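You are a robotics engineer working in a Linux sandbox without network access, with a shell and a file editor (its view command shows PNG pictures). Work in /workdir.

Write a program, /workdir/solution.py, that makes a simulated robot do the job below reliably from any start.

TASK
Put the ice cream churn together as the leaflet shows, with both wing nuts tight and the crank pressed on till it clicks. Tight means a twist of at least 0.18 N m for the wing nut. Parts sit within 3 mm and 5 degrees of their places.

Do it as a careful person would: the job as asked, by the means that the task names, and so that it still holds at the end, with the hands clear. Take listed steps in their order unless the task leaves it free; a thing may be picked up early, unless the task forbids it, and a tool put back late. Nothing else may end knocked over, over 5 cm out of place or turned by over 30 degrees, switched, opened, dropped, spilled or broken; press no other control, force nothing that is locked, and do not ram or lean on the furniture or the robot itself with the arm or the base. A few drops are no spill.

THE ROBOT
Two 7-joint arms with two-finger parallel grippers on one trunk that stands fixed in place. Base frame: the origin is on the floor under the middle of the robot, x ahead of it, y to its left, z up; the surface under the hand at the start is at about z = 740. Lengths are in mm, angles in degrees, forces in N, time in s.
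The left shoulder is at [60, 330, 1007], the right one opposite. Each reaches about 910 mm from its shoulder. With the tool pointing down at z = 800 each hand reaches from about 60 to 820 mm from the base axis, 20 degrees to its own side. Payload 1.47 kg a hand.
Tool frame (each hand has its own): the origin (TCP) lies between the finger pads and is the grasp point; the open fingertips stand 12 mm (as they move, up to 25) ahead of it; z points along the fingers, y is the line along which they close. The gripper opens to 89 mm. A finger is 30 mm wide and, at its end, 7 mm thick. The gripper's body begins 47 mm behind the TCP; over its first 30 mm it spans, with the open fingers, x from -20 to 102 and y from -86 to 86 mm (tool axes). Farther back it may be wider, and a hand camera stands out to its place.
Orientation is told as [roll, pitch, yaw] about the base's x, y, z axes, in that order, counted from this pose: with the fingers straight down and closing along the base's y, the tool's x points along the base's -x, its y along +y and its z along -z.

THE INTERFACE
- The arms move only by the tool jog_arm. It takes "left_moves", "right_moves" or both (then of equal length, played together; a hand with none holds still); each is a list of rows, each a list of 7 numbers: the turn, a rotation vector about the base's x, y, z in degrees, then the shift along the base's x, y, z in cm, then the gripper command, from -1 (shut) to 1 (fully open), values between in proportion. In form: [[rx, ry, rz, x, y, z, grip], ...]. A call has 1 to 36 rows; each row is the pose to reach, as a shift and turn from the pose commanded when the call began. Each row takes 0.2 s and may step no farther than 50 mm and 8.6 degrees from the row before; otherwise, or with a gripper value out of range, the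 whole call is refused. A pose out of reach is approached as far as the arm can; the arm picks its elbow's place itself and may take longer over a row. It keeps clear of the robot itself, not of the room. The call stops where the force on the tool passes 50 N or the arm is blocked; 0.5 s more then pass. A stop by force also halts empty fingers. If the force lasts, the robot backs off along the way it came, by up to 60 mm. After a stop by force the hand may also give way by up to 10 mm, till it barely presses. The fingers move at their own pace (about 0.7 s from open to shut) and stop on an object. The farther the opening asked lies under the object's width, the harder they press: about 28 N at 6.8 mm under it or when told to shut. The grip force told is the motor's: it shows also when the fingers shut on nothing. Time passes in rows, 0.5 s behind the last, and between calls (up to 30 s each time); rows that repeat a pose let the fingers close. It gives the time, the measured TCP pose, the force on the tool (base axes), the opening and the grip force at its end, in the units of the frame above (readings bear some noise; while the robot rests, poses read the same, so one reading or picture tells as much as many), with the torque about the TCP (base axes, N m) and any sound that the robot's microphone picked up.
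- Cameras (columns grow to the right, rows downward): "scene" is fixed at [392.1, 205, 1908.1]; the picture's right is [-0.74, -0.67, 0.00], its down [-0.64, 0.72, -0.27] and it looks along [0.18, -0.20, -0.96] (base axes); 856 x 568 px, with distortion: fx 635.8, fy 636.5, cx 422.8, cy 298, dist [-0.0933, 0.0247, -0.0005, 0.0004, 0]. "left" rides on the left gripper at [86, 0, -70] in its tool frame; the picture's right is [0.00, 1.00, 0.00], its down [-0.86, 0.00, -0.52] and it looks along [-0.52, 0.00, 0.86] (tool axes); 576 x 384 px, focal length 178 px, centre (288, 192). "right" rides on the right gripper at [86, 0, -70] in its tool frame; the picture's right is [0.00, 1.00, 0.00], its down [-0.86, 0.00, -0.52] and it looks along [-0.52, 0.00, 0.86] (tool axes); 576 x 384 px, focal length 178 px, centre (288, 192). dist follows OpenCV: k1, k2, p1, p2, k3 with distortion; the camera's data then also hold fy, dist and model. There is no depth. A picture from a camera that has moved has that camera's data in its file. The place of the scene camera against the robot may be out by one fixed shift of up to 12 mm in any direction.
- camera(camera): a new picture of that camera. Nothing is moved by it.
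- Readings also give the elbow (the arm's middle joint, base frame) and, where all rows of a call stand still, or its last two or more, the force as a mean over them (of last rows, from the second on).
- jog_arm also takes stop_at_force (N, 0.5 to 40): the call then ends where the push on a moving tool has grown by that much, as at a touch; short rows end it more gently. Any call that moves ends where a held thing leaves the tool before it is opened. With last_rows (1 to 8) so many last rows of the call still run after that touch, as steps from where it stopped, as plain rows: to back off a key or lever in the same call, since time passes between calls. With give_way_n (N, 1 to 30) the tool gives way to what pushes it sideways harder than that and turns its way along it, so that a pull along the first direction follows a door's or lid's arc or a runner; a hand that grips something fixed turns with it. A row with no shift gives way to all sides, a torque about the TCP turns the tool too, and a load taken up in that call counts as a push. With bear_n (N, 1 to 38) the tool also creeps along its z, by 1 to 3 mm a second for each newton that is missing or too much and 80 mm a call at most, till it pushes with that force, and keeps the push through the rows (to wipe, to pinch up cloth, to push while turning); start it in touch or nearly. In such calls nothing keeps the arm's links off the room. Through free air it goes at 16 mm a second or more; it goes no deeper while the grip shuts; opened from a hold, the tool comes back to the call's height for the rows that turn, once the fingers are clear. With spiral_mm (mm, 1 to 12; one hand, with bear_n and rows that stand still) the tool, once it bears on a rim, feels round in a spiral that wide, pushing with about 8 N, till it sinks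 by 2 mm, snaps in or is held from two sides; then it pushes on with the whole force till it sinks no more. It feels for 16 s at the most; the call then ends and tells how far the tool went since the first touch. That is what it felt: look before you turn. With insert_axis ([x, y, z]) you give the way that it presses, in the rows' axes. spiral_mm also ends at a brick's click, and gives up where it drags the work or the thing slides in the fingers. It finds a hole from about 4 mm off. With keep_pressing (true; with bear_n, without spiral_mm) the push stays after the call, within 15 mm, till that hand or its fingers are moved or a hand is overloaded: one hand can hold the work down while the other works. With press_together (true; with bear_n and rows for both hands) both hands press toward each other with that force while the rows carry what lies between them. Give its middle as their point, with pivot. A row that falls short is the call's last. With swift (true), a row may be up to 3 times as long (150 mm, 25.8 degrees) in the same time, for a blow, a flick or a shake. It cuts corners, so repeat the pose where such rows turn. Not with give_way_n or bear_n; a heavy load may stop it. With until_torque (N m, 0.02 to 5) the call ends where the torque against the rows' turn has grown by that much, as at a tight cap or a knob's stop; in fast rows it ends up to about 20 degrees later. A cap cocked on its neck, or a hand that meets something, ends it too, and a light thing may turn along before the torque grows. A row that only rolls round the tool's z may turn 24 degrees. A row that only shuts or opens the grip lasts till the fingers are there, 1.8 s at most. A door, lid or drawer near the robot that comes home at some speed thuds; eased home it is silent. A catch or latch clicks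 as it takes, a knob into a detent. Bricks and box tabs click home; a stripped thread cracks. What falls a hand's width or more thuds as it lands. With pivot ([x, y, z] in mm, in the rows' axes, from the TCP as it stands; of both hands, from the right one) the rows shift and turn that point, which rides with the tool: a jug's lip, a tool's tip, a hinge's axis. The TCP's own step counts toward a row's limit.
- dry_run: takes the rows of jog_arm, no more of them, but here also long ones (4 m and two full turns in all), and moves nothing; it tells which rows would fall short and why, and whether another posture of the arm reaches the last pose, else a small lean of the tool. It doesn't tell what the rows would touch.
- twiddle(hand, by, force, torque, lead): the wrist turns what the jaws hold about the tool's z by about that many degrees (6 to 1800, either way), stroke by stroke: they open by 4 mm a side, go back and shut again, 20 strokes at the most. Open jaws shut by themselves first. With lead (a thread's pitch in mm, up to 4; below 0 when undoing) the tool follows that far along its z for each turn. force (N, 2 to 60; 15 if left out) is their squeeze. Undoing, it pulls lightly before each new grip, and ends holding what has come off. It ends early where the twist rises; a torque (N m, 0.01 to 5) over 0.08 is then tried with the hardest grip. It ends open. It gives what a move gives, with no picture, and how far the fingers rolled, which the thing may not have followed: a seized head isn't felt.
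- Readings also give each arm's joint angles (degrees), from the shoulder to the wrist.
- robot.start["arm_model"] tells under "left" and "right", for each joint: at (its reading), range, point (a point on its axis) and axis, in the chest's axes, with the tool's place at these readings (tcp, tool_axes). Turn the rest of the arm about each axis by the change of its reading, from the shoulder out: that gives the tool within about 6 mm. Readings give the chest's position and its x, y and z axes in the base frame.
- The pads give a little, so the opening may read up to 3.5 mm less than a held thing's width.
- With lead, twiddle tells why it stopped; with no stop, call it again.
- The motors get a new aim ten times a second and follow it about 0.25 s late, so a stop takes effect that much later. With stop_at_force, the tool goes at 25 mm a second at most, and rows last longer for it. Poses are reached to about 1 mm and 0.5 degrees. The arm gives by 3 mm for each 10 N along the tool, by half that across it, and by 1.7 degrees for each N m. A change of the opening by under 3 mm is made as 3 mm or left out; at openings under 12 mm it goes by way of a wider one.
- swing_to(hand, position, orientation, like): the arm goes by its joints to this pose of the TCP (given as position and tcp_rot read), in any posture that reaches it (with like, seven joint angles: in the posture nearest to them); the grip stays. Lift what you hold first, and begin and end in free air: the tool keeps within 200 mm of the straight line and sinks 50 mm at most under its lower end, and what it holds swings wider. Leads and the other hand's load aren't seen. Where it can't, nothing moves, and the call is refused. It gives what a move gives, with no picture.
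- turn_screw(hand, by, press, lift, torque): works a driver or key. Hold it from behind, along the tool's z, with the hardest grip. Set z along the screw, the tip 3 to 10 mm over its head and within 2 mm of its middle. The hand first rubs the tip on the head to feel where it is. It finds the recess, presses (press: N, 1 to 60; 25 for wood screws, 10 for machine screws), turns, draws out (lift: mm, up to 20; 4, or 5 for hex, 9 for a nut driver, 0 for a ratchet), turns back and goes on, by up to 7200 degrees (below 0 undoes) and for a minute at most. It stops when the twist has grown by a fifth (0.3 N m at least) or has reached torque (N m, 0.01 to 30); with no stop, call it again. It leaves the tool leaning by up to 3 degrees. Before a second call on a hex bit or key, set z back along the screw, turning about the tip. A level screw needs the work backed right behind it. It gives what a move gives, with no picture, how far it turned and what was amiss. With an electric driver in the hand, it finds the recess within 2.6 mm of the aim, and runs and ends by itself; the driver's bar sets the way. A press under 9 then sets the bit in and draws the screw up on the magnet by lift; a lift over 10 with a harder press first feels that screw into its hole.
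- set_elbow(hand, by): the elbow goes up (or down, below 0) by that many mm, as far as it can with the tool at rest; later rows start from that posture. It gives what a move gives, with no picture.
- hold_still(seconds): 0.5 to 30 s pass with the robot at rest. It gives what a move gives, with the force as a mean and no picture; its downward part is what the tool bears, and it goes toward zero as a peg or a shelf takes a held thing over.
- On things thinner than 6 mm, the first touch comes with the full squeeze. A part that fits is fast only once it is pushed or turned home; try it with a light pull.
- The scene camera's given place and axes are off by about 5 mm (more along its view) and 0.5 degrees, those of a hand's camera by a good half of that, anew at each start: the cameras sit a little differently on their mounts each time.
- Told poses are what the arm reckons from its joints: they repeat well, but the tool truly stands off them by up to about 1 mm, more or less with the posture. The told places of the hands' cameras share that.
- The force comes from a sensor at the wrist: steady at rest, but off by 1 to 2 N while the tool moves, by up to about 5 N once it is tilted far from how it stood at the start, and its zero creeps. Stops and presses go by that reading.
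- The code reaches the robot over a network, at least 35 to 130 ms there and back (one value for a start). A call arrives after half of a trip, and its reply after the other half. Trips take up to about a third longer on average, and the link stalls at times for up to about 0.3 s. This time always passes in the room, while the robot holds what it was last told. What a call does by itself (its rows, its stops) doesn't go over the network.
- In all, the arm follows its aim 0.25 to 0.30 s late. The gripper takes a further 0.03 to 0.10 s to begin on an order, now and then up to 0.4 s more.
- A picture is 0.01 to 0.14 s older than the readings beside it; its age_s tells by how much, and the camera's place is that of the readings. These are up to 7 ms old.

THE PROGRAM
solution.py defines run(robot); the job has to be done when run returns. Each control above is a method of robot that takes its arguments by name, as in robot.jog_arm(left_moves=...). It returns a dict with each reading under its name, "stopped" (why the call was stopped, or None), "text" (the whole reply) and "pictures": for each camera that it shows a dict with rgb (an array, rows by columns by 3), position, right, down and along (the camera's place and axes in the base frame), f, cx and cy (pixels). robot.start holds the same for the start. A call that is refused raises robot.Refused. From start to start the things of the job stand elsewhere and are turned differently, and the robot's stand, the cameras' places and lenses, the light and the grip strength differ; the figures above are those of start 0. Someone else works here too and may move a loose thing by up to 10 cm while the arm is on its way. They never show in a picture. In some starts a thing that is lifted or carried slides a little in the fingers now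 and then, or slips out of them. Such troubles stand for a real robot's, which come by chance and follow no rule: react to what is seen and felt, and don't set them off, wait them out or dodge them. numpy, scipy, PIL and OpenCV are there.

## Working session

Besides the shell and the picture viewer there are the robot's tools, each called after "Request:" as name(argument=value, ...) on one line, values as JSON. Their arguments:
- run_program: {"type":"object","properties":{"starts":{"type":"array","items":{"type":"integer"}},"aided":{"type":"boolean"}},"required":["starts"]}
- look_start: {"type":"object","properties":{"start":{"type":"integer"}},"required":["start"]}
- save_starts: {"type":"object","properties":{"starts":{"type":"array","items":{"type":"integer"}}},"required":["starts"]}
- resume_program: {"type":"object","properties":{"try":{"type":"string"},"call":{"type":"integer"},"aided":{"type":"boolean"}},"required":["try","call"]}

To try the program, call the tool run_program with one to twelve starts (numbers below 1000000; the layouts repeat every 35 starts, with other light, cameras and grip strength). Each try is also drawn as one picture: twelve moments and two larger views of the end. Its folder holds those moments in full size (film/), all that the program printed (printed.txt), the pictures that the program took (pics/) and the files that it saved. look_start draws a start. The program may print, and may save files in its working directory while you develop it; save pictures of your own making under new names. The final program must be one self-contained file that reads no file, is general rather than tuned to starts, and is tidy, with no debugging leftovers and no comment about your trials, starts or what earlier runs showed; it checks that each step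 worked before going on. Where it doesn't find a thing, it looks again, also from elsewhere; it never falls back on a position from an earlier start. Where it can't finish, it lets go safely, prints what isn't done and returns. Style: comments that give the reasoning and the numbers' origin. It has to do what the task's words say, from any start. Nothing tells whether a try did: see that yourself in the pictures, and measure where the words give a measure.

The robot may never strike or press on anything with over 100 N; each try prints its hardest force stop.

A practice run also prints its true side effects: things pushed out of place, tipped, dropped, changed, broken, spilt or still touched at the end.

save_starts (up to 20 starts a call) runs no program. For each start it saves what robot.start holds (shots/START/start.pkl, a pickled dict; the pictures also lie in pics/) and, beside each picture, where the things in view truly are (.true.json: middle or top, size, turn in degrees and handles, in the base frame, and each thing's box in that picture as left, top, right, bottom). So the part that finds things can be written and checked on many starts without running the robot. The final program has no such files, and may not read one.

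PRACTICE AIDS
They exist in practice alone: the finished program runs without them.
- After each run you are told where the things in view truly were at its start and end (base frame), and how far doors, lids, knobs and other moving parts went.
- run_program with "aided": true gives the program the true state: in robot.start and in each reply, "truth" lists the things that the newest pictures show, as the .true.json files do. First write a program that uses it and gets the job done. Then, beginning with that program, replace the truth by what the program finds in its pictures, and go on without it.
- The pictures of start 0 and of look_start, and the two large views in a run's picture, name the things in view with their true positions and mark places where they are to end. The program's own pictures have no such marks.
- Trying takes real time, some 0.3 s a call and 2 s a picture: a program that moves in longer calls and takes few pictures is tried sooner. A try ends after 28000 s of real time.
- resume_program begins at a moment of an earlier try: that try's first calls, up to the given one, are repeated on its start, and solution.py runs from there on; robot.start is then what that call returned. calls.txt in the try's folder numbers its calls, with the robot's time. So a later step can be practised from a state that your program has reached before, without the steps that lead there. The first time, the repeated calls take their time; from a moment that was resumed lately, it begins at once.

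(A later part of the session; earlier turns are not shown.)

```bash
cd /workdir; cat src/70_job.py
```

```text
# ---------------------------------------------------------------- the job

# Places of the TCP (x, y to the hand's own side, z, azimuth) from which the work top is surveyed.
# The second set looks from other sides, and behind the pail.
STATIONS = [[(330, 280, 1000, 0), (520, 110, 1000, 0), (690, 270, 1000, 0)],
            [(400, 40, 980, -40), (450, 480, 980, 30), (680, 400, 1000, 20), (720, 170, 1020, -70)]]
TIGHT = 0.27                # N m: half as much again as is asked, for the sensor's noise


class Job:
    def __init__(self, robot):
        self.robot, self.room = robot, Room()
        self.arms = [Arm(robot, side) for side in ("left", "right")]
        self.drawn = np.zeros(3)                # how far the robot has slid the pail

    # ------------------------------------------------------------ moving about

    def router(self, arm):
        return Router(self.room, arm, arm.opening, arm.part, arm.hold)

    def travel(self, arm, goal, then=()):
        """Go to a pose round and over whatever stands between, in a posture that suits the poses to come."""
        if goal is not arm.home:
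            self.make_room(arm)
        router = self.router(arm)
        for _ in range(3):
            if arm.play(router.way(goal, after=then)):
                return
            router.shunned.append(arm.stance(arm.aim))
        arm.failed.append(goal)
        raise Setback("the arm fell short")

    def park(self, arm):
        if length(arm.aim[:3, 3] - arm.home[:3, 3]) > 5:
            self.travel(arm, arm.home)
            arm.unwind()

    def make_room(self, arm):
        self.park(self.arms[arm is self.arms[0]])

    def clear_of_things(self, arm, T):
        return shifted(T, self.router(arm).lifts(T[None])[0] * UP)

    # ------------------------------------------------------------ looking

    def look_at(self, place, height, way=90):
        """Two pictures of a place, from either side along a way: from straight above, too little shows."""
        arm = self.arms[int(place[1] < 0)]
        az, views = arm.outward(place), []
        for aside in (-80 * arm.sign, 80 * arm.sign):
            spot = place - 70 * heading(az) - aside * heading(az + way)
            goal = self.clear_of_things(arm, pose(attitude(az, 20), (*spot[:2], height)))
            while not np.isfinite(arm.strain(goal)):
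                goal = shifted(goal, 15 * unit((500, 250 * arm.sign, 1000) - goal[:3, 3]))
            self.travel(arm, goal)
            views.append(arm.picture())
        self.room.follow(views)
        return views

    def survey(self, stations, move):
        """Pictures of the whole work top: a list for each hand."""
        groups = []
        for arm in self.arms:
            groups.append([])
            for x, y, z, az in stations:
                move(arm, pose(attitude(az * arm.sign, 20), (x, y * arm.sign, z)))
                groups[-1].append(arm.picture())
            move(arm, arm.home)
        return groups

    def first_look(self):
        """Find all the things, and from them where the cameras sit."""
        room = self.room
        for arm in self.arms:
            arm.go(arm.home)                    # the hands start high above everything
            arm.unwind()
        groups = self.survey(STATIONS[0], Arm.go)
        for arm, views in zip(self.arms, groups):
            calibrate([views], [], (14, 10, 6, 4, 2, 1.5))
            arm.table_colour = table_colour(views)
            for view in views:
                view.table_colour = arm.table_colour
        views = groups[0] + groups[1]
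        room.map_table(views)
        # Large things first, so that bits of them are not taken for small ones.
        for thing in sorted(room.things, key=lambda thing: -thing.shape.radius):
            room.find(thing, views, rests=thing.rests[:1])
        calibrate(groups, [thing for thing in room.things if thing.seen], (4, 3, 2, 1.5))
        for arm, views in zip(self.arms, groups):
            arm.mount = views[0].mount
        right, left = (part for part in room.parts if part.shape is NUT)
        if right.seen and left.seen and right.middle[1] > left.middle[1]:
            right.pose, left.pose = left.pose, right.pose

    def look_for(self, thing):
        """Search round the place where a thing was last, then ever wider."""
        room, views = self.room, []
        if thing.pose is not None or thing.handled:
            place = (room.pail if thing.pose is None else thing).middle
            for way in (90, 0):
                views += self.look_at(place, 1000, way)
                if self.find_at_seat(thing, views, place) or room.find(thing, views, place, 250):
                    return
            if thing.handled and room.find_askew(thing, views, place):
                return
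        views = []
        for stations in STATIONS:
            views += sum(self.survey(stations, self.travel), [])
            room.map_table(views)
            if room.find(thing, views) or room.find(thing, views, everywhere=True):
                return

    def find_at_seat(self, part, views, place):
        """Whether a part that was let go of or lost at a place has come to rest in its seat."""
        room = self.room
        seat = room.pail.pose @ part.seat
        if not part.handled or length(place[:2] - room.pail.pose[:2, 3]) > 150:
            return False
        if not room.find_off_table(part, views, [seat @ pose(spin(z=yaw)) for yaw in range(0, part.period or 1, 30)]):
            return False
        # The seats centre the parts: one that is not home is off by far more than is allowed.
        part.seen = room.misfit(part, part.pose) < 1.5
        if part.seen and (part.shape is not CRANK or part.fast):
            room.join(part, part.pose)
        return part.seen

    def recover(self, part):
        """Look for the pail, the part, and any other thing that is no longer where it was."""
        for thing in self.room.things:
            needed = thing in (part, self.room.pail)
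            if not thing.seen and (needed or thing.pose is not None):
                self.look_for(thing)
                if not thing.seen:
                    thing.pose = thing.pose if thing is self.room.pail else None
                    if needed:
                        raise Setback(f"the {thing.name} is not to be seen")

    def locate(self, part):
        """Make sure of where the part is, and of where the things round it are."""
        self.recover(part)
        for _ in range(3):
            if part.mounted:
                return
            views = self.look_at(part.middle, 940)
            there = part.seen
            if there and part.on_table:
                # From near by, the attitudes that it can rest in are told apart.
                self.room.find(part, views, part.middle, 12)
            self.recover(part)
            if there:
                return

    def check_hold(self, arm):
        """Measure how the part sits in the fingers, as it may have slid. Returns the picture."""
        view, shape = arm.picture(), arm.part.shape
        T, between = view.tool @ arm.hold, apply(view.tool, (0, 0, 12))
        found = []
        for sag in (0, 4, 8, 13):
            # The pads leave it free to shift in their plane and to turn about their normal.
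            guess = fit(shape, shifted(T, -sag * UP), [view], [3, 0.7, 3, 1, 4, 1.5], view.tool[:3, :3],
                        (8, 5, 3, 2, 1.5), about=between)
            found.append((agreement(shape, guess, view)[0] - sag / 200, guess))
        mark, T = max(found, key=lambda f: f[0])
        if mark > FAIR:
            arm.hold = inverse(view.tool) @ T
        return view

    # ------------------------------------------------------------ taking and putting

    def above(self, part, move):
        """The tool's pose over the pick, with the fingertips well above the part."""
        tips = apply(move.pick, hand_skin(opening_for(move.pinch))[0])[:, 2].min()
        return shifted(move.pick, max(30, apply(part.pose, part.shape.corners)[:, 2].max() + 12 - tips) * UP)

    def plan(self, part):
        """The next move for a part, after a rehearsal of all its ways; None if there is none."""
        room = self.room
        for _ in range(8):
            move = Planner(room, self.arms, part).next_move(part.pose)
            if not move:
                return None
            arm = move.arm
            self.make_room(arm)
            # What the arm cannot do counts against the next plan.
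            with contextlib.suppress(Setback):
                rows = Router(room, arm, opening_for(move.pinch)).way(self.above(part, move), after=[move.pick])
                loaded = Router(room, arm, move.pinch.width, part, move.hold)
                lifted = shifted(move.pick, self.lift(part, loaded, move.pick) * UP)
                rise = room.rise(part) if move.mounts else 30
                loaded.way(shifted(move.put, rise * UP), [*rows, move.pick, lifted], [move.put])
                return move
            self.park(arm)
        return None

    @staticmethod
    def lift(part, router, tool):
        """How far a part is lifted straight up: off the table, or right out of what it lies in."""
        return 40 if part.on_table else max(router.lifts(tool[None])[0], 40)

    def take(self, part, move):
        arm, pinch, planned = move.arm, move.pinch, part.pose
        arm.open(opening_for(pinch))
        self.travel(arm, self.above(part, move), [move.pick])
        part.seen = self.room.confirm(part, [arm.picture()]) is not False
        pick = part.pose @ inverse(planned) @ move.pick
        if not part.period:
            pick = shifted(move.pick, apply(part.pose, pinch.centre) - apply(planned, pinch.centre))
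        if not part.seen or length((pick - move.pick)[:3, 3]) > 6:
            raise Setback("it has been moved")
        arm.go(pose(pick[:3, :3], (*pick[:2, 3], arm.aim[2, 3])))
        part.handled = True
        # Where the tips must get right down to the table, they feel for it and rise to their height.
        closed, opened = (apply(pick, hand_skin(w)[0])[:, 2].min() - TABLE for w in (pinch.width, opening_for(pinch)))
        if closed < 2:
            arm.feel(shifted(pick, -(opened + 2.5) * UP), 4, step=2)
            arm.go(shifted(arm.pose, opened * UP))
        else:
            arm.feel(pick, 6)
        if abs(arm.pose[2, 3] - pick[2, 3]) > 3:
            arm.failed.append(pick)
            raise Setback("the fingers came down on something")
        arm.open(0)
        # The pads give by up to 3.5 mm.
        if not -5 < arm.opening - pinch.width < 3:
            arm.failed.append(pick)
            raise Setback("the fingers did not close on it")
        arm.part, arm.hold, arm.held_width = part, squared(inverse(arm.pose) @ part.pose, pinch), arm.opening
        lifted = shifted(arm.aim, self.lift(part, self.router(arm), arm.aim) * UP)
        if part.on_table:
            arm.go(lifted)
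        elif arm.feel(lifted, 12):
            # A crank that fell on its shaft may have clicked home unheard.
            part.fast = part.shape is CRANK
            self.release(arm)
            part.seen = False
            raise Setback("it does not come free")

    def release(self, arm):
        """Open the fingers and draw them back."""
        part, arm.part = arm.part, None
        if part:
            part.pose = arm.pose @ arm.hold
        arm.open(arm.opening + 18)
        arm.go(shifted(arm.aim, 45 * unit(UP - arm.aim[:3, 2])))

    def set_down(self, arm, target):
        """Put the held part on the table."""
        self.travel(arm, shifted(target, 30 * UP) @ inverse(arm.hold), [target @ inverse(arm.hold)])
        self.check_hold(arm)
        put = target @ inverse(arm.hold)
        if apply(put, hand_skin(round(arm.opening))[1])[:, 2].min() < TABLE + 3:
            put = shifted(arm.aim, -30 * UP)                        # no room to make up for a slide
        arm.go(shifted(put, 15 * UP))
        arm.feel(shifted(put, -5 * UP), 3, step=2)
        self.release(arm)

    def line_up(self, arm, seat, height):
        """Bring the held part to that height over its seat, by what its camera shows of both."""
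        room = self.room
        view = self.check_hold(arm)
        covers = [(arm.part.shape, view.tool @ arm.hold)]
        if room.confirm(room.pail, [view], covers) is False and not room.find(room.pail, [view], room.pail.middle, 130):
            room.pail.seen = False
            raise Setback("the pail has been moved")
        goal = shifted(room.pail.pose @ seat, height * UP) @ inverse(arm.hold)
        arm.go(pose(goal[:3, :3], (*goal[:2, 3], max(goal[2, 3], arm.aim[2, 3]))))
        arm.go(goal)

    def insert(self, arm, target):
        """Lower the held part into its seat; if it misses, try again, and then a little to each side."""
        room, part = self.room, arm.part
        seat, put = inverse(room.pail.pose) @ target, target @ inverse(arm.hold)
        self.travel(arm, shifted(put, room.rise(part) * UP), [put])
        self.line_up(arm, seat, part.entry + 10)
        for offset in [(0, 0, 0)] * 2 + [r * heading(a + 30 * r) for r in (1.5, 3) for a in range(0, 360, 90)]:
            self.line_up(arm, shifted(seat, offset), part.entry + 5)
            home = room.pail.pose @ shifted(seat, offset) @ inverse(arm.hold)
            if (self.set_on_stud if part.shape is NUT else self.push_in)(arm, home):
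                return
            arm.go(shifted(arm.aim, (home[2, 3] + part.entry + 10 - arm.aim[2, 3]) * UP))
        raise Setback("it does not go in")

    @staticmethod
    def set_on_stud(arm, home):
        """Touch the stud with the nut; True if a light pull shows that the thread has caught it."""
        arm.feel(shifted(home, -4 * UP), 2.5, step=2)           # more would push it through the fingers
        return arm.feel(shifted(arm.aim, 5 * UP), 4, step=1)

    def push_in(self, arm, home):
        """Lower the part till it bears; True if its depth shows that it is in."""
        arm.feel(shifted(home, -4 * UP), 7, step=2 if arm.part.entry < 20 else 4)
        if arm.pose[2, 3] - home[2, 3] > 2:
            self.work_in(arm, home)
        return arm.pose[2, 3] - home[2, 3] < 2.5

    def work_in(self, arm, home):
        """Push on while twisting to and fro: that frees a part that has caught on a chamfer."""
        twist = 0.5 if arm.part.shape is BRIDGE else 4
        start, foot = arm.aim, apply(arm.aim, arm.hold[:3, 3])
        depth = min(start[2, 3] - home[2, 3] + 5, 16)
        if not arm.jog([nudge(-depth * k / 24 * UP, (0, 0, twist * np.sin(k * np.pi / 2)), foot) @ start
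                        for k in range(1, 25)], stop_at_force=15):
            arm.feel(shifted(home, -5 * UP), 7)
        arm.go(pose(start[:3, :3], arm.pose[:3, 3]))

    @staticmethod
    def press_home(arm):
        """Press the crank harder and harder until it clicks."""
        crank = arm.part
        try:
            for force in (15, 24, 32, 40):
                if not arm.clicked:
                    arm.feel(shifted(arm.aim, -(0.3 * force + 5) * UP), force, step=0.7)
        finally:
            crank.fast = arm.clicked
        arm.go(arm.pose)
        if not crank.fast:
            raise Setback("it did not click")

    def advance(self, part):
        """One pick and put towards mounting the part."""
        self.locate(part)
        if part.mounted:
            return
        move = self.plan(part)
        if not move:
            return self.draw_pail_nearer()
        arm, origin = move.arm, part.pose if part.on_table else None
        self.take(part, move)
        try:
            if move.mounts:
                arm.clicked = False
                self.insert(arm, move.target)
                if part.shape is CRANK:
                    self.press_home(arm)
                self.release(arm)
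                part.seen = self.find_at_seat(part, [arm.picture()], part.middle)
            else:
                self.set_down(arm, move.target)
        except Setback:
            if arm.part:
                arm.failed.append(move.put)
                if origin is None:
                    origin = part.resting(move.target[:3, :3], self.room.free_spots(part)[0])
                self.set_down(arm, origin)
            raise
        if angles_of(move.put)[1] > 45:
            self.park(arm)

    # ------------------------------------------------------------ the pail

    def slide_pail(self, shift):
        """Slide the pail over the table by its near wall."""
        pail = self.room.pail
        self.look_at(pail.middle, 1020)
        if not pail.seen:
            raise Setback("the pail has been moved")
        arm = self.arms[int(pail.middle[1] < 0)]
        wall = apply(pail.pose, (0, -(PAIL_RIM + PAIL_MOUTH) / 2, PAIL_HEIGHT - 10))
        pick = pose(attitude(azimuth(pail.pose[:3, 1]) - 90 * arm.sign, 0), wall + tip_ahead(9) * UP)
        arm.open(25)
        self.travel(arm, self.clear_of_things(arm, pick))
        if arm.feel(pick, 6):
            raise Setback("the fingers came down on something")
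        arm.open(0)
        if not 4 < arm.opening < 13:
            raise Setback("the fingers did not close on the pail")
        arm.feel(shifted(pick, shift), 20)
        shift = (arm.pose - pick)[:3, 3] * (1, 1, 0)
        self.room.place(pail, shifted(pail.pose, shift))
        self.drawn += shift
        self.release(arm)
        self.look_at(pail.middle, 1020)

    def draw_pail_nearer(self):
        """Make room behind the pail and bring it into better reach, by the way that is most free."""
        if length(self.drawn) > 110:
            raise Setback("there is no way to reach it")
        centre = self.room.pail.pose[:3, 3]
        loose = np.vstack([p.pose[:3, 3] + (500, 0, 0) if p.mounted else apply(p.pose, p.shape.corners)
                           for p in self.room.parts if p.seen])
        self.slide_pail(max((40 * heading(angle) for angle in (180, 160, 200, 140, 220)),
                            key=lambda shift: min(length((loose - centre - shift)[:, :2]).min(), 95)))

    # ------------------------------------------------------------ the wing nuts

    def tighten(self, nut):
        """Turn a nut down by its wings, half a turn at a time, until it is tight."""
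        room = self.room
        self.recover(nut)
        arm = min(self.arms, key=lambda arm: length(nut.middle - arm.shoulder))
        end = arm.outward(nut.middle) - 90

        def on_wings(az, above=0):
            # The fingertips stay 2 mm over the top of the hub.
            return pose(attitude(az, 0), apply(nut.pose, (0, 0, 12 + tip_ahead(4) + above)))

        def wings():
            return end + 10 + (azimuth(nut.pose[:3, 0]) - end - 10) % 180

        def turned(start, az):
            nut.seat = shifted(nut.seat, (az - start) / 360 * UP)               # the thread's pitch is 1 mm
            room.join(nut, pose(spin(z=az)))

        if not np.isfinite(arm.strain(on_wings(end, 25))):
            return self.draw_pail_nearer()
        arm.open(44)
        self.travel(arm, on_wings(wings(), 25), [on_wings(wings())])
        if room.confirm(room.pail, [arm.picture()]) is False:
            room.pail.seen = False
            raise Setback("the pail has been moved")
        arm.go(on_wings(wings(), 20))
        if arm.feel(on_wings(wings()), 5):
            raise Setback("the fingers came down on something")
        for _ in range(24):
            start, zero = wings(), arm.reading("moment")[2]
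            arm.open(0)
            if not 1.5 < arm.opening < 8:
                raise Setback("the fingers did not close on the wings")
            goal = shifted(on_wings(end), (end - start) / 360 * UP)
            stopped = arm.jog(rows_through([arm.stance(arm.aim, start), arm.stance(goal)]), until_torque=0.1)
            az = end + wrap(angles_of(arm.pose)[0] - end - 90) + 90
            turned(start, az)
            # After a stop, the twist grows by 0.01 N m a degree: go on in small steps.
            for _ in range(15 * stopped):
                az -= 3
                arm.jog([on_wings(az)] * 2)
                turned(az + 3, az)
                if arm.reading("moment")[2] - zero > TIGHT:
                    nut.fast = True
                    return self.release(arm)
            arm.open(44)
            arm.go(on_wings(wings()))
        raise Setback("it turns without getting tight")

    # ------------------------------------------------------------ the whole

    def work_on(self, part):
        if not part.mounted:
            return self.advance(part)
        try:
            self.tighten(part)
        except Setback:
            part.mounted = part.seen = False            # it has to be looked at anew
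            raise

    def persist(self, part, done, step, tries):
        """Repeat a step until it is done; False if the tries run out."""
        for _ in range(tries):
            if done(part):
                break
            try:
                step(part)
            except (Setback, self.robot.Refused) as trouble:
                print(f"{part.name}: {trouble}")
                self.hands_clear()
        return done(part)

    def hands_clear(self):
        for arm in self.arms:
            with contextlib.suppress(Setback, self.robot.Refused):
                if length(arm.aim[:3, 3] - arm.home[:3, 3]) > 5:
                    self.release(arm)
            with contextlib.suppress(Setback, self.robot.Refused):
                self.park(arm)

    def assemble(self):
        self.first_look()
        for part in self.room.parts:
            if not self.persist(part, lambda part: part.done, self.work_on, 18):
                break
        # Things may end 50 mm out of place at most.
        self.persist(self.room.pail, lambda _: length(self.drawn) < 44, lambda _: self.slide_pail(-self.drawn), 3)


def run(robot):
    job = Job(robot)
    try:
        job.assemble()
    finally:
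        job.hands_clear()
    undone = [f"the {part.name} is not {'tight' if part.mounted else 'on'}" for part in job.room.parts if not part.done]
    print("Not done: " + "; ".join(undone) if undone else "The churn is put together.")
```

```bash
cd /workdir; cat src/45_room.py devtail.py x_job.py
```

```text
# ---------------------------------------------------------------- what stands where

CELL = 3.0
CORNER = np.array([0.0, -810.0])                    # the maps cover all that the arms can reach
CELLS = np.stack(np.mgrid[:400, :540], -1) * CELL + CORNER
MARGINS = (3, 6, 12, 21)                            # clearances that plans are graded by
SURE, FAIR = 0.55, 0.35                             # support that proves a pose, and that keeps one
TALL = 200                                          # for whatever is no part: more than any tin


def cell_of(points):
    k = np.rint((points[..., :2] - CORNER) / CELL).astype(int)
    return np.clip(k[..., 0], 0, CELLS.shape[0] - 1), np.clip(k[..., 1], 0, CELLS.shape[1] - 1)


def disc(radius):
    return cv2.getStructuringElement(cv2.MORPH_ELLIPSE, (2 * round(radius / CELL) + 1,) * 2)


def distance_to(mask):
    return cv2.distanceTransform((~mask).astype(np.uint8), cv2.DIST_L2, 5) * CELL


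class Room:
    """The parts as last seen, and the work top as far as it has been seen bare."""

    def __init__(self):
        self.things = make_parts()
        self.pail, *self.parts = self.things
        self.bare = np.zeros(CELLS.shape[:2], bool)

    def map_table(self, views):
        points = np.dstack([CELLS, np.full(CELLS.shape[:2], TABLE)])
        for view in views:
            self.bare |= sample(bare_table(view).astype(np.float32), view.project(points)) > 0.5

    def known(self, but=None):
        return [(p.shape, p.pose) for p in self.things
                if p.seen and p is not but and not (p.mounted and but is self.pail)]

    def place(self, thing, T):
        """Note a thing's pose. The mounted parts ride with the pail."""
        if thing is self.pail:
            # The leaflet's view from above has the crank on the right: that end is the pail's +x.
            T = T @ pose(spin(z=180)) if T[1, 0] > 0 else T
            for part in self.parts:
                if part.mounted:
                    part.pose = T @ part.seat
        thing.pose, thing.seen = T, True

    def join(self, part, T):
        """Note that a part sits in its seat, at the heading that T has."""
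        part.seat = pose(spin(z=azimuth((inverse(self.pail.pose) @ T)[:3, 0])), part.seat[:3, 3])
        part.mounted = True
        self.place(part, self.pail.pose @ part.seat)
        if part.shape is BRIDGE:
            self.pail.shape = BRIDGED_PAIL

    def tops(self, but=None):
        """Height map of the known things; 0 where there is none."""
        top = np.zeros(CELLS.shape[:2], np.float32)
        for shape, T in self.known(but):
            points = shape.skin
            if shape is self.pail.shape:                                        # it is hollow
                points = points[length(points[:, :2]) > PAIL_MOUTH - 1]
            points = apply(T, points)
            np.maximum.at(top, cell_of(points), points[:, 2])
        return cv2.morphologyEx(top, cv2.MORPH_CLOSE, disc(9))

    def surroundings(self):
        """Cells of the tins, the leaflet and all that lies past the work top's edges."""
        unseen = ~self.bare & (distance_to(ndimage.binary_fill_holes(self.tops() > 0)) > 6)
        blobs, _ = ndimage.label(cv2.morphologyEx(unseen.astype(np.uint8), cv2.MORPH_OPEN, disc(36)))
        # What is smaller than a tin's foot is a part, or a shadow. The pail is not known at first.
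        least = 11000 if self.pail.seen else 60000
        return (blobs > 0) & (np.bincount(blobs.ravel())[blobs] * CELL ** 2 > least)

    def heights(self, but=None):
        """Height map of all that a hand must keep clear of, grown by each of the margins."""
        x = CELLS[..., 0]
        beyond = self.surroundings() & (x > x[self.bare].min() + 60)    # nothing stands on the robot's side
        # The leaflet is the one thing with a long straight foot. It leans back by 30 degrees.
        foot = beyond.argmax(0) * CELL
        straight = (foot > 600) & (ndimage.morphological_gradient(foot, 50) < 14)
        leaflet = ndimage.binary_dilation(straight, iterations=20)
        tall = np.where(leaflet, np.minimum((x - foot + 10) / np.tan(np.radians(30)), 280), TALL)
        top = np.maximum(self.tops(but), beyond * (TABLE + tall))
        return np.dstack([cv2.dilate(top.astype(np.float32), disc(m)) + 2 + m / 4 for m in MARGINS])

    def places_for(self, part, views, step, everywhere):
        """Places where the part might be: no view shows only bare table there, and nothing else is."""
        places = np.mgrid[150:1050:step, -750:750:step].reshape(2, -1).T
        half, broad, _ = np.sort(np.ptp(part.shape.corners, axis=0)) / 2
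        middles = np.c_[places, np.full(len(places), TABLE + half)]
        x = CELLS[..., 0]
        possible = (distance_to(self.bare) < broad + 40) & (x > np.percentile(x[self.bare], 1))
        if not everywhere:
            taken = self.surroundings() | ndimage.binary_fill_holes(self.tops(part) > 0)
            possible &= distance_to(taken) > 0.7 * half
        possible, seen = possible[cell_of(places)], False
        slack = {CAN: 45, LID: 15, CRANK: 20, DASHER: 15}.get(part.shape, step)     # steel mirrors the table
        for view in views:
            gap = cv2.distanceTransform(bare_table(view).astype(np.uint8), cv2.DIST_L2, 3)
            possible &= sample(gap, view.project(middles)) * view.pixel_size(middles) < slack
            seen |= view.sees(middles)
        return places[possible & seen]

    def overlaps(self, part, T):
        """Whether the part would lie in the same space as a known thing."""
        skin = apply(T, part.shape.skin[::9])
        return any((shape.depth(apply(inverse(place), skin)) > -1).mean() > 0.15
                   for shape, place in self.known(part))

    def find(self, thing, views, near=None, within=None, rests=None, everywhere=False):
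        """Search the table for a thing, all over or within that far of a place; True if found."""
        step = 5 if thing.shape is NUT else 7
        places = self.places_for(thing, views, step, everywhere)
        if within:
            places = places[length(places - near[:2]) < within]
        covers = self.known(thing)
        # A pose that is already known gives way only to a better one.
        least = max(SURE, 0.03 + (thing.seen and support(thing.shape, thing.pose, views, covers) or 0))
        for mark, T in search(thing, views, places, rests or thing.rests, step, covers) if len(places) else []:
            if mark > least and not self.overlaps(thing, T):
                self.place(thing, T)
                return True
        return False

    def confirm(self, thing, views, covers=()):
        """Refine a thing's pose; False if the views show that it has gone, None if they cannot tell."""
        covers = [*self.known(thing), *covers]
        if not thing.on_table:
            return self.find_off_table(thing, views, [thing.pose], FAIR)
        if support(thing.shape, thing.pose, views, covers) is None:
            return None
        T = fit_on_table(thing, thing.pose, views, covers)
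        if (support(thing.shape, T, views, covers, whole=0.5) or 0) < FAIR:
            return False
        self.place(thing, T)
        return True

    def follow(self, views):
        """Bring the places of the loose things near the camera up to date."""
        self.map_table(views)
        for thing in self.things:
            if thing.seen and not thing.mounted and views[0].pixel_size(thing.middle) < 1.9:
                thing.seen = self.confirm(thing, views) is not False

    def find_off_table(self, part, views, guesses, least=SURE):
        """Fit a part that rests on others, from each guess; True if it is there.

        Steel mirrors the pail, so only the edges count, and of what is in the pail only the top.
        """
        covers = [(PAIL_DEPTHS, self.pail.pose)] + [(p.shape, p.pose) for p in self.parts
                                                    if p.mounted and p.shape not in (CAN, DASHER)]
        found = []
        for T in guesses:
            T = fit(part.shape, T, views, [3, 3, 3, 3, 3, 10], covers=covers, about=apply(T, part.shape.middle))
            edges, _, shown = np.array([agreement(part.shape, T, view, covers) for view in views]).T
            found.append(((edges * shown ** 0.3).mean(), np.sort(edges)[-2:].mean(), T))
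        _, mark, T = max(found, key=lambda f: f[0], default=(0, 0, None))
        if mark > least:
            self.place(part, T)
        return mark > least

    def find_askew(self, part, views, near):
        """Search for a part that has come to rest on or against something; True if found."""
        places = np.mgrid[-130:131:9, -130:131:9].reshape(2, -1).T
        places = places[length(places) < 135] + near[:2]
        floor = TABLE + PAIL_FLOOR * (length(CELLS - self.pail.pose[:2, 3]) < PAIL_MOUTH)
        ground = np.maximum(self.tops(part), floor)
        return self.find_off_table(part, views, search_askew(part, views, places, ground))

    def misfit(self, part, T):
        """How far a pose is off the part's seat, as a share of the 3 mm and 5 degrees allowed."""
        local = inverse(self.pail.pose @ part.seat) @ T
        turned = abs(wrap(azimuth(local[:3, 0]), part.period)) if part.shape in (BRIDGE, CRANK) else 0
        # Of a tall part only the top shows, so that is where it is judged.
        top = part.shape.corners[:, 2].max() * UP
        return max(length(apply(local, top) - top) / 3, lean(local) / 5, turned / 5)

    def rise(self, part):
        """How far above its seat a part is clear of all the churn."""
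        top = max(apply(p.pose, p.shape.corners)[:, 2].max() for p in self.things if p.mounted or p is self.pail)
        return max(top + 20 - apply(self.pail.pose, part.seat[:3, 3])[2], part.entry + 12)

    def free_spots(self, part):
        """A few places with room round them to set a part down, the best first."""
        taken = self.surroundings() | ndimage.binary_fill_holes(self.tops(part) > 0)
        room = distance_to(taken) - np.ptp(part.shape.corners, axis=0).max() / 2
        # Near the middle both hands reach it.
        worth = np.minimum(room, 70) - 0.12 * length((CELLS - (540, 0)) * (2, 1))
        worth[(room < 20) | (CELLS[..., 0] < 420) | (CELLS[..., 0] > 760)] = -np.inf
        spots = []
        while len(spots) < 8 and np.isfinite(worth.max()):
            spots.append(CELLS[np.unravel_index(worth.argmax(), worth.shape)])
            worth[length(CELLS - spots[-1]) < 90] = -np.inf
        return spots


# ======== DEV ONLY ========
import pickle as _pk, builtins as _bi, warnings as _w, time as _tm
_w.simplefilter('ignore'); np.set_printoptions(precision=1, suppress=True, linewidth=200)
_F = open('dev.txt', 'w'); _LOG = []
def note(*a): _bi.print(*a, file=_F, flush=True)
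def _f(v, n=1): return ' '.join(f'{x:.{n}f}' for x in np.ravel(v))
class _Spy:
    def __init__(s, r): s.Refused = r.Refused; s.r = r; s.start = r.start; s.last = r.start; s.n = 0; s.truth = r.start.get('truth')
    def __getattr__(s, name):
        f = getattr(s.r, name)
        def call(**k):
            L = f(**k); s.n += 1
            if name == 'camera':
                P = dict(L['pictures'][k['camera']]); P['cam'] = k['camera']; P['tag'] = ''; P['truth'] = s.truth = L.get('truth'); P['call'] = s.n
                P['read'] = {a: b for a, b in s.last.items() if a not in ('pictures', 'text', 'arm_model', 'truth')}
                _LOG.append(P); note(f'#{s.n} pic', len(_LOG) - 1, k['camera'], '' if len(_LOG) > 1 else list(L))
            elif name == 'dry_run':
                if 'every row is in reach' not in L: note(f'#{s.n} dry', len(k.get('left_moves') or k['right_moves']), re.sub(r'(, \d+)+', '..', L['text'])[:200])
            else:
                s.last = L; h = k.get('hand') or ('left' if 'left_moves' in k else 'right')
                R = Rotation.from_euler('xyz', L[h + '_tcp_rot'], degrees=True).as_matrix() * (-1, 1, -1)
                ex = {a[:200]: str(b)[:200] for a, b in L.items() if not a.startswith(('stopped', 'left_', 'right_', 'chest', 'left joints', 'right joints')) and a not in ('t', 'text', 'pictures', 'truth', 'arm_model')}
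                op = {a: b for a, b in k.items() if not a.endswith('_moves') and a != 'hand'}
                note(f"#{s.n} {L['t']:.0f} {h[0]} {'' if name == 'jog_arm' else name}{len(k.get(h + '_moves', []))} {op or ''}|p {_f(L[h + '_position'])}|a {_f(angles_of(R))}|F {_f(L[h + '_wrist_force'])}|M {_f(L[h + '_moment'], 2)}|o {L[h + '_opening']}|J {_f(L[h + '_joint angles'], 0)}|",
                     (L['stopped'] or '')[:200].replace('the force on the tool changed by as much as was asked', 'FORCE').split('the commanded pose now')[0], ex or '')
            return L
        return call
def _save():
    for P in _LOG:
        if not isinstance(P['rgb'], bytes): P['rgb'] = cv2.imencode('.png', np.ascontiguousarray(P['rgb']))[1].tobytes()
    _pk.dump(_LOG, open('log.pkl', 'wb'))
_NAMES={'can':'cream can','dasher':'dasher','lid':'can lid','bridge':'gear bridge','right wing nut':'wing nut','left wing nut':'wing nut','crank':'crank','pail':'ice cream pail'}
_S=[None]
def _p(T): return '(%s) yaw%.0f lean%.1f'%(_f(T[:3,3]),azimuth(T[:3,0]),lean(T))
def _err(part,T):
    c=apply(T,{'crank':(32,0,22),'pail':(0,0,76)}.get(part.name,part.shape.middle)); ts=[t for t in (_S[0].truth or []) if t['name']==_NAMES[part.name]]
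    if not ts: return ''
    t=min(ts,key=lambda t:length(c-t['centre'])); return ' err %s t%s y%.0f'%(_f(c-t['centre']),t['tilt'],t['yaw'])
def _wrap(cls,name,before=None,after=None):
    f=getattr(cls,name)
    def g(s,*a,**k):
        t0=_tm.process_time(); b=before(s,*a,**k) if before else None
        if isinstance(b,str): note('>',name,b)
        r=f(s,*a,**k)
        if after: note('>',name,after(s,r,b,*a,**k),'[%.0fs]'%(_tm.process_time()-t0) if _tm.process_time()-t0>2 else '')
        return r
    setattr(cls,name,g)
def _desc(m):
    if not m: return 'NONE'
    a,b=angles_of(m.pick),angles_of(m.put); h=apply(inverse(m.put)@m.target,m.pinch.centre)
    return '%s %s c%.1f az%.0f t%.0f r%.0f>az%.0f t%.0f px%.0f d%.1f w%d'%(m.arm.side[0],'M' if m.mounts else 'lean%.0f@%.0f,%.0f'%(lean(m.target),*m.target[:2,3]),m.cost,a[0],a[1],a[2],b[0],b[1],h[0],tip_ahead(m.pinch.width)-h[2],m.pinch.width)
_marks=[]
_sup=support
def support(*a,**k):
    r=_sup(*a,**k); _marks.append(r); return r
def _mk():
    m=[x for x in _marks if x is not None]; last=m[-1] if m else -1; _marks.clear(); return 'max%.2f last%.2f'%(max(m,default=-1),last)
_wrap(Planner,'next_move',None,lambda s,r,b,T:s.part.name+' '+_desc(r))
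_wrap(Room,'find',None,lambda s,r,b,t,v,*a,**k:f"{t.name} {r} {_mk()} w{a[1:]} "+(_p(t.pose)+_err(t,t.pose) if r else ''))
_wrap(Room,'confirm',lambda s,t,*a,**k:t.pose,lambda s,r,b,t,*a,**k:f"{t.name} {r} {_mk()} d {_f((t.pose-b)[:3,3])}"+_err(t,t.pose))
_wrap(Room,'misfit',None,lambda s,r,b,p,T:f"{p.name} {r:.2f} local {_p(inverse(s.pail.pose@p.seat)@T)}"+_err(p,T))
_wrap(Room,'find_off_table',None,lambda s,r,b,p,v,g,*a:f"{p.name} {r} n{len(g)} "+(f'{_p(p.pose)} '+_f([agreement(p.shape,p.pose,w,[(PAIL_DEPTHS,s.pail.pose)])[0] for w in v],2)+_err(p,p.pose) if r else ''))
_wrap(Job,'slide_pail',lambda s,d:_f(d))
_wrap(Job,'check_hold',lambda s,a:a.hold,lambda s,r,b,a:f"{a.part.name} pinch moved {_f(apply(a.hold@inverse(b),(0,0,12))-(0,0,12))} turn {_f(turn_of((a.hold@inverse(b))[:3,:3]))} agree {agreement(a.part.shape,r.tool@a.hold,r)[0]:.2f}"+_err(a.part,r.tool@a.hold))
for _n in ('advance','tighten','look_for'): _wrap(Job,_n,lambda s,p:f'===== {p.name} #{_S[0].n}')
_wrap(Job,'hands_clear',lambda s:'')
def print(*a): note('>!!',*a); _bi.print(*a)
_run=run
def run(robot):
    _S[0]=_Spy(robot)
    try: _run(_S[0])
    except Exception:
        import traceback; note('>!!',traceback.format_exc()); raise
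    finally: _save()
```

Request:
run_program(starts=[1,5,7,9,24,41,15,20], aided=true)

```text
start 1: the program ran to its end; ended at 1176 s after 675 calls; force stops 0; side effects: none; picture: runs/024_start1/film.png
truly, at the start (base frame, mm): cream can middle [736.0, 109.0, 792.0], turned 33.0 degrees; dasher middle [505.0, 118.0, 809.0], turned 49.0 degrees; can lid middle [482.0, -165.0, 752.0], turned 3.0 degrees; gear bridge middle [692.0, -387.0, 761.0], turned -90.0 degrees; wing nut middle [461.0, -1.0, 747.0], turned -6.0 degrees; wing nut middle [612.0, -428.0, 747.0], turned -23.0 degrees; crank middle [592.0, -262.0, 752.0], turned -18.0 degrees; ice cream pail middle [655.0, -100.0, 816.0], turned -90.0 degrees
truly, at the end (base frame, mm): cream can middle [655.0, -100.0, 804.0], turned 11.0 degrees; can lid middle [655.0, -101.0, 861.0], turned 46.0 degrees; gear bridge middle [654.0, -101.0, 898.0], turned -90.0 degrees; wing nut middle [655.0, -3.0, 896.0], turned 42.0 degrees; wing nut middle [654.0, -197.0, 896.0], turned 112.0 degrees; crank middle [655.0, -132.0, 929.0], turned -89.0 degrees
bridge: it slipped out of the fingers
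bridge: the arm fell short
right wing nut: there is no free way
right wing nut: it slipped out of the fingers
The churn is put together.

start 5: the program ran to its end; ended at 1020 s after 613 calls; force stops 0; side effects: none; picture: runs/024_start5/film.png
truly, at the start (base frame, mm): cream can middle [457.0, 288.0, 792.0], turned 31.0 degrees; dasher middle [537.0, 412.0, 809.0], turned 15.0 degrees; can lid middle [585.0, 217.0, 752.0], turned -130.0 degrees; gear bridge middle [714.0, -254.0, 761.0], turned -65.0 degrees; wing nut middle [458.0, -336.0, 747.0], turned -79.0 degrees; wing nut middle [543.0, -375.0, 747.0], turned 45.0 degrees; crank middle [358.0, -105.0, 752.0], turned 24.0 degrees; ice cream pail middle [605.0, 0.0, 816.0], turned -90.0 degrees
truly, at the end (base frame, mm): cream can middle [606.0, -2.0, 804.0], turned -104.0 degrees; can lid middle [606.0, -2.0, 861.0], turned -161.0 degrees; gear bridge middle [607.0, -2.0, 898.0], turned -89.0 degrees; wing nut middle [605.0, 95.0, 896.0], turned 60.0 degrees; wing nut middle [607.0, -99.0, 896.0], turned 85.0 degrees; crank middle [608.0, -33.0, 929.0], turned -88.0 degrees; wafer tin middle [665.0, 560.0, 800.0], turned -62.0 degrees
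can: it slipped out of the fingers
left wing nut: the fingers did not close on it
left wing nut: it slipped out of the fingers
crank: it slipped out of the fingers
crank: it slipped out of the fingers
The churn is put together.

start 7: the program ran to its end; ended at 1790 s after 1064 calls; force stops 0; side effects: none; picture: runs/024_start7/film.png
truly, at the start (base frame, mm): cream can middle [538.0, 189.0, 792.0], turned -35.0 degrees; dasher middle [452.0, -100.0, 809.0], turned 64.0 degrees; can lid middle [758.0, 152.0, 752.0], turned -8.0 degrees; gear bridge middle [695.0, -318.0, 761.0], turned 179.0 degrees; wing nut middle [667.0, -428.0, 747.0], turned -34.0 degrees; wing nut middle [531.0, -114.0, 747.0], turned 58.0 degrees; crank middle [796.0, -117.0, 752.0], turned -95.0 degrees; ice cream pail middle [655.0, -100.0, 816.0], turned -90.0 degrees
truly, at the end (base frame, mm): cream can middle [617.0, -101.0, 804.0], turned -40.0 degrees; can lid middle [617.0, -102.0, 861.0], turned -40.0 degrees; gear bridge middle [617.0, -101.0, 898.0], turned -90.0 degrees; wing nut middle [616.0, -198.0, 896.0], turned 149.0 degrees; wing nut middle [616.0, -4.0, 896.0], turned 108.0 degrees; crank middle [814.0, -124.0, 762.0], turned -119.0 degrees
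can: it slipped out of the fingers
right wing nut: there is no free way
right wing nut: it slipped out of the fingers
left wing nut: it slipped out of the fingers
crank: there is no free way
crank: there is no free way
crank: there is no free way
crank: there is no free way
crank: there is no free way
crank: there is no free way
crank: there is no free way
crank: there is no free way
crank: there is no free way
crank: there is no free way
crank: there is no free way
crank: there is no free way
crank: there is no free way
crank: there is no free way
crank: there is no free way
crank: there is no free way
crank: it slipped out of the fingers
Not done: the crank is not on

start 9: the program ran to its end; ended at 2814 s after 1238 calls; force stops 0; side effects: none; picture: runs/024_start9/film.png
truly, at the start (base frame, mm): cream can middle [627.0, 149.0, 792.0], turned -166.0 degrees; dasher middle [797.0, 157.0, 809.0], turned 54.0 degrees; can lid middle [515.0, 28.0, 752.0], turned 75.0 degrees; gear bridge middle [737.0, -312.0, 761.0], turned -81.0 degrees; wing nut middle [450.0, -209.0, 747.0], turned 142.0 degrees; wing nut middle [581.0, -116.0, 747.0], turned -121.0 degrees; crank middle [516.0, -176.0, 752.0], turned 92.0 degrees; ice cream pail middle [705.0, -50.0, 816.0], turned -90.0 degrees
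truly, at the end (base frame, mm): cream can middle [705.0, -49.0, 804.0], turned 161.0 degrees; dasher middle [704.0, -48.0, 825.0], turned 1.0 degrees; can lid middle [515.0, 28.0, 752.0], turned 75.0 degrees; gear bridge middle [737.0, -312.0, 761.0], turned -81.0 degrees; wing nut middle [450.0, -209.0, 747.0], turned 142.0 degrees; wing nut middle [581.0, -116.0, 747.0], turned -121.0 degrees; crank middle [516.0, -176.0, 752.0], turned 92.0 degrees
dasher: the dasher is not to be seen
dasher: the dasher is not to be seen
dasher: the dasher is not to be seen
dasher: the dasher is not to be seen
dasher: the dasher is not to be seen
dasher: the dasher is not to be seen
dasher: the dasher is not to be seen
dasher: the dasher is not to be seen
dasher: the dasher is not to be seen
dasher: the dasher is not to be seen
dasher: the dasher is not to be seen
dasher: the dasher is not to be seen
dasher: the dasher is not to be seen
dasher: the dasher is not to be seen
dasher: the dasher is not to be seen
dasher: the dasher is not to be seen
dasher: the dasher is not to be seen
Not done: the dasher is not on; the lid is not on; the bridge is not on; the right wing nut is not on; the left wing nut is not on; the crank is not on

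start 24: the program ran to its end; ended at 885 s after 460 calls; force stops 0; side effects: none; picture: runs/024_start24/film.png
truly, at the start (base frame, mm): cream can middle [629.0, 270.0, 792.0], turned 14.0 degrees; dasher middle [492.0, 409.0, 809.0], turned -35.0 degrees; can lid middle [446.0, 267.0, 752.0], turned -103.0 degrees; gear bridge middle [710.0, -225.0, 761.0], turned 117.0 degrees; wing nut middle [460.0, -15.0, 747.0], turned -34.0 degrees; wing nut middle [734.0, -19.0, 747.0], turned -154.0 degrees; crank middle [525.0, -206.0, 752.0], turned -25.0 degrees; ice cream pail middle [605.0, 50.0, 816.0], turned -90.0 degrees
truly, at the end (base frame, mm): cream can middle [569.0, 50.0, 804.0], turned -23.0 degrees; can lid middle [569.0, 49.0, 861.0], turned -137.0 degrees; gear bridge middle [568.0, 49.0, 898.0], turned 90.0 degrees; wing nut middle [567.0, 147.0, 896.0], turned 40.0 degrees; wing nut middle [568.0, -47.0, 896.0], turned 44.0 degrees; crank middle [568.0, 19.0, 929.0], turned -90.0 degrees; toffee tin middle [665.0, -510.0, 790.0], turned -118.0 degrees
The churn is put together.

start 41: the program ran to its end; ended at 732 s after 500 calls; force stops 0; side effects: none; picture: runs/024_start41/film.png
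truly, at the start (base frame, mm): cream can middle [590.0, 273.0, 792.0], turned -12.0 degrees; dasher middle [666.0, 421.0, 809.0], turned 15.0 degrees; can lid middle [354.0, 297.0, 752.0], turned 178.0 degrees; gear bridge middle [522.0, -246.0, 761.0], turned 57.0 degrees; wing nut middle [749.0, -111.0, 747.0], turned 10.0 degrees; wing nut middle [395.0, 29.0, 747.0], turned 147.0 degrees; crank middle [752.0, -195.0, 752.0], turned 128.0 degrees; ice cream pail middle [605.0, 100.0, 816.0], turned -90.0 degrees; toffee tin middle [665.0, -460.0, 790.0], turned -118.0 degrees
truly, at the end (base frame, mm): cream can middle [599.0, 97.0, 804.0], turned -40.0 degrees; can lid middle [599.0, 97.0, 861.0], turned -175.0 degrees; gear bridge middle [597.0, 97.0, 898.0], turned 89.0 degrees; wing nut middle [763.0, -145.0, 747.0], turned 7.0 degrees; wing nut middle [395.0, 29.0, 747.0], turned 147.0 degrees; crank middle [751.0, -197.0, 752.0], turned 129.0 degrees; toffee tin middle [665.0, -460.0, 790.0], turned -118.0 degrees
right wing nut: the fingers did not close on it
right wing nut: the fingers did not close on it
right wing nut: the fingers did not close on it
right wing nut: the fingers came down on something
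right wing nut: the fingers did not close on it
right wing nut: the fingers did not close on it
right wing nut: the fingers did not close on it
right wing nut: there is no way to reach it
right wing nut: the fingers did not close on it
right wing nut: there is no way to reach it
right wing nut: there is no way to reach it
right wing nut: there is no way to reach it
right wing nut: there is no way to reach it
right wing nut: there is no way to reach it
right wing nut: the fingers did not close on it
Not done: the right wing nut is not on; the left wing nut is not on; the crank is not on

start 15: the program ran to its end; ended at 1635 s after 972 calls; force stops 0; side effects: none; picture: runs/024_start15/film.png
truly, at the start (base frame, mm): cream can middle [679.0, 406.0, 792.0], turned 171.0 degrees; dasher middle [624.0, 314.0, 809.0], turned -10.0 degrees; can lid middle [567.0, -167.0, 752.0], turned 125.0 degrees; gear bridge middle [733.0, -207.0, 761.0], turned 99.0 degrees; wing nut middle [530.0, 21.0, 747.0], turned 100.0 degrees; wing nut middle [538.0, -348.0, 747.0], turned -54.0 degrees; crank middle [792.0, 74.0, 752.0], turned 83.0 degrees; ice cream pail middle [655.0, 50.0, 816.0], turned -90.0 degrees
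truly, at the end (base frame, mm): cream can middle [646.0, 51.0, 804.0], turned 128.0 degrees; can lid middle [646.0, 51.0, 861.0], turned 124.0 degrees; gear bridge middle [646.0, 51.0, 898.0], turned 92.0 degrees; wing nut middle [643.0, 148.0, 896.0], turned 140.0 degrees; wing nut middle [649.0, -46.0, 896.0], turned 86.0 degrees; crank middle [647.0, 20.0, 929.0], turned -87.0 degrees
left wing nut: it slipped out of the fingers
left wing nut: the fingers did not close on it
left wing nut: it slipped out of the fingers
crank: it has been moved
crank: it slipped out of the fingers
crank: it slipped out of the fingers
crank: it slipped out of the fingers
The churn is put together.

start 20: the program ran to its end; ended at 916 s after 494 calls; force stops 0; side effects: none; picture: runs/024_start20/film.png
truly, at the start (base frame, mm): cream can middle [460.0, 62.0, 792.0], turned 126.0 degrees; dasher middle [749.0, 253.0, 809.0], turned 17.0 degrees; can lid middle [606.0, 423.0, 752.0], turned 86.0 degrees; gear bridge middle [741.0, -220.0, 761.0], turned -84.0 degrees; wing nut middle [567.0, -163.0, 747.0], turned 13.0 degrees; wing nut middle [433.0, -76.0, 747.0], turned -123.0 degrees; crank middle [781.0, 12.0, 752.0], turned 79.0 degrees; ice cream pail middle [655.0, 50.0, 816.0], turned -90.0 degrees
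truly, at the end (base frame, mm): cream can middle [621.0, 49.0, 804.0], turned 112.0 degrees; can lid middle [620.0, 49.0, 861.0], turned 31.0 degrees; gear bridge middle [620.0, 49.0, 898.0], turned -91.0 degrees; wing nut middle [619.0, -48.0, 896.0], turned 70.0 degrees; wing nut middle [621.0, 146.0, 896.0], turned 57.0 degrees; crank middle [620.0, 18.0, 929.0], turned -90.0 degrees
The churn is put together.
```

```bash
cd /workdir
cat ev.sh; grep -n '^>' runs/024_start9/dev.txt | head -70 | cut -c1-220
```

```text
#!/bin/bash
# ev.sh RUN [from-call] [to-call] : events + stops
awk -v a=${2:-0} -v b=${3:-99999} '/^#[0-9]+ /{n=substr($1,2)+0} n>=a&&n<=b' /workdir/runs/$1/dev.txt | grep -E "${4:-^>|blocked|left the}" | grep -vE "confirm.*(True|None)|hands_clear" | sed -E 's/\|M [^|]*//; s/stopped in row//; s/right wing nut/Rnut/; s/left wing nut/Lnut/' | cut -c1-${W:-150}
19:> find pail True max0.69 last0.00 w() (704.1 -51.0 739.4) yaw-90 lean0.0 err -0.9 -1.0 -0.6 t0 y-90 [5s]
20:> find bridge True max0.81 last0.14 w() (736.1 -312.8 739.5) yaw99 lean0.0 err -0.9 -0.8 -0.5 t0 y-81 [3s]
21:> find dasher False max0.53 last0.25 w()  [3s]
22:> find can True max0.84 last0.84 w() (626.4 148.6 739.6) yaw-4 lean0.0 err -0.6 -0.4 0.2 t0 y-166 
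23:> find crank True max0.68 last0.00 w() (494.4 -208.3 751.1) yaw92 lean90.0 err -0.9 0.5 -0.9 t88 y92 [4s]
24:> find lid True max0.85 last0.85 w() (514.5 26.9 739.1) yaw-3 lean0.0 err -0.5 -1.1 -0.4 t0 y75 
25:> find right wing nut True max0.62 last0.39 w() (589.1 -121.8 746.7) yaw-121 lean90.0 err -1.5 -0.1 -0.3 t90 y-121 
26:> find left wing nut True max0.60 last0.32 w() (442.0 -217.9 746.2) yaw142 lean90.0 err -1.2 -0.1 -0.8 t90 y142 
27:> advance ===== can #18
32:> confirm pail None max-1.00 last-1.00 d 0.0 0.0 0.0 err -0.2 -0.4 -0.6 t0 y-90 
33:> confirm can True max0.89 last0.89 d -0.4 -0.6 0.3 err -0.9 -0.8 0.5 t0 y-166 
34:> confirm lid True max0.93 last0.93 d -0.7 -1.1 0.6 err -0.6 -1.7 0.2 t0 y75 
35:> confirm bridge None max-1.00 last-1.00 d 0.0 0.0 0.0 err 0.1 -0.1 -0.5 t0 y-81 
36:> confirm right wing nut True max0.57 last0.57 d -0.6 -0.7 0.7 err -0.4 -1.2 -0.0 t90 y142 
37:> confirm left wing nut True max0.69 last0.69 d -1.3 -1.4 0.4 err -1.1 -1.3 0.1 t90 y-121 
38:> confirm crank True max0.73 last0.73 d -0.7 -0.4 0.8 err 0.0 -0.1 -0.0 t88 y92 
39:> find can False max0.89 last0.58 w(12,)  
40:> next_move can r M c2.3 az40 t20 r0>az9 t20 px-3 d13.0 w72 [8s]
46:> confirm can True max0.72 last0.72 d 0.5 1.2 0.1 err -0.4 0.3 0.6 t0 y-166 
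53:> check_hold can pinch moved 0.3 -0.1 0.7 turn 0.0 0.5 -0.4 agree 0.83 err 0.3 0.2 -0.7 t0 y164 
54:> confirm pail True max0.80 last0.80 d 0.9 0.2 0.6 err 0.7 -0.2 -0.0 t0 y-90 
58:> check_hold can pinch moved 0.1 0.1 -0.5 turn 0.2 -0.2 0.2 agree 0.73 err -0.0 0.1 0.4 t0 y161 
59:> confirm pail True max0.68 last0.68 d -0.6 0.2 -0.2 err 0.1 -0.0 -0.2 t0 y-90 
66:> find_off_table can True n1 (706.1 -50.1 753.8) yaw-91 lean0.2 0.65 err 1.2 0.0 2.4 t0 y161 
67:> misfit can 0.77 local (0.1 1.1 2.0) yaw-2 lean0.2 err 1.2 0.0 2.4 t0 y161 
68:> advance ===== dasher #49
69:> look_for ===== dasher #49
85:> find dasher False max0.54 last0.21 w()  [6s]
86:> find dasher False max0.54 last0.25 w()  [14s]
105:> find dasher True max0.62 last0.15 w() (796.8 156.3 739.5) yaw53 lean0.0 err -0.2 -0.7 -0.5 t0 y54 [9s]
110:> confirm pail True max0.69 last0.69 d -0.4 -1.3 0.4 err -0.3 -1.4 0.2 t0 y-90 
111:> confirm dasher True max0.59 last0.59 d 0.2 -0.5 0.5 err -0.1 -1.3 -0.0 t0 y54 
112:> confirm lid True max0.82 last0.82 d 1.3 -0.3 0.0 err 0.7 -1.9 0.2 t0 y75 
113:> confirm bridge None max-1.00 last-1.00 d 0.0 0.0 0.0 err 0.1 -0.1 -0.5 t0 y-81 
114:> confirm right wing nut True max0.56 last0.56 d 1.3 0.8 -0.0 err 1.0 -0.4 -0.1 t90 y142 
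115:> confirm left wing nut None max-1.00 last-1.00 d 0.0 0.0 0.0 err -1.1 -1.3 0.1 t90 y-121 
116:> confirm crank True max0.63 last0.63 d 1.6 2.3 -0.1 err 2.1 1.9 -0.1 t88 y92 
117:> find dasher False max0.59 last0.10 w(12,)  
118:> next_move dasher l M c1.8 az17 t30 r0>az-37 t30 px-3 d10.0 w12 
122:> confirm dasher True max0.60 last0.59 d 0.2 -0.1 0.0 err 0.2 -1.4 -0.0 t0 y54 
129:> check_hold dasher pinch moved -1.7 0.1 -0.4 turn 0.0 1.4 0.4 agree 0.55 err -0.1 -2.0 0.3 t0 y2 
130:> confirm pail True max0.82 last0.82 d 0.1 -1.0 -0.1 err -0.2 -2.3 0.2 t0 y-90 
134:> check_hold dasher pinch moved -0.7 -0.3 0.3 turn -0.4 0.3 -1.4 agree 0.44 err -0.5 -2.9 -0.8 t2 y2 
135:> confirm pail True max0.83 last0.83 d -0.2 0.2 0.0 err -0.4 -2.2 0.2 t0 y-90 
143:> find_off_table dasher False n3  
144:> advance ===== dasher #130
145:> look_for ===== dasher #130
152:> confirm pail True max0.83 last0.83 d 0.4 2.1 -0.2 err -0.0 -0.1 -0.1 t0 y-90 
153:> find_off_table dasher False n3  
154:> find dasher False max0.01 last0.00 w(250,)  [2s]
159:> confirm pail True max0.85 last0.85 d 0.3 0.0 -0.2 err 0.3 -0.0 -0.3 t0 y-90 
160:> confirm bridge True max0.79 last0.78 d 0.4 0.2 0.0 err 0.5 0.1 -0.5 t0 y-81 
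161:> find_off_table dasher False n3  
162:> find dasher False max0.05 last0.02 w(250,)  [4s]
163:> find_off_table dasher False n10  [2s]
180:> find dasher False max0.21 last0.00 w()  [5s]
181:> find dasher False max0.21 last0.21 w()  [13s]
200:> find dasher False max0.33 last0.21 w()  [7s]
201:> find dasher False max0.38 last0.00 w()  [36s]
202:>!! dasher: the dasher is not to be seen
203:> hands_clear 
204:> advance ===== dasher #198
205:> look_for ===== dasher #198
210:> confirm pail True max0.85 last0.85 d -0.4 0.3 0.4 err -0.1 0.3 0.1 t0 y-90 
211:> find_off_table dasher False n3  
212:> find dasher False max0.02 last0.00 w(250,)  [2s]
217:> confirm pail True max0.83 last0.83 d 0.0 -0.1 -0.2 err -0.1 0.1 -0.1 t0 y-90 
218:> confirm bridge True max0.80 last0.80 d -0.4 0.3 0.0 err 0.1 0.4 -0.5 t0 y-81 
219:> find_off_table dasher False n3  
220:> find dasher False max0.04 last0.00 w(250,)  [4s]
```

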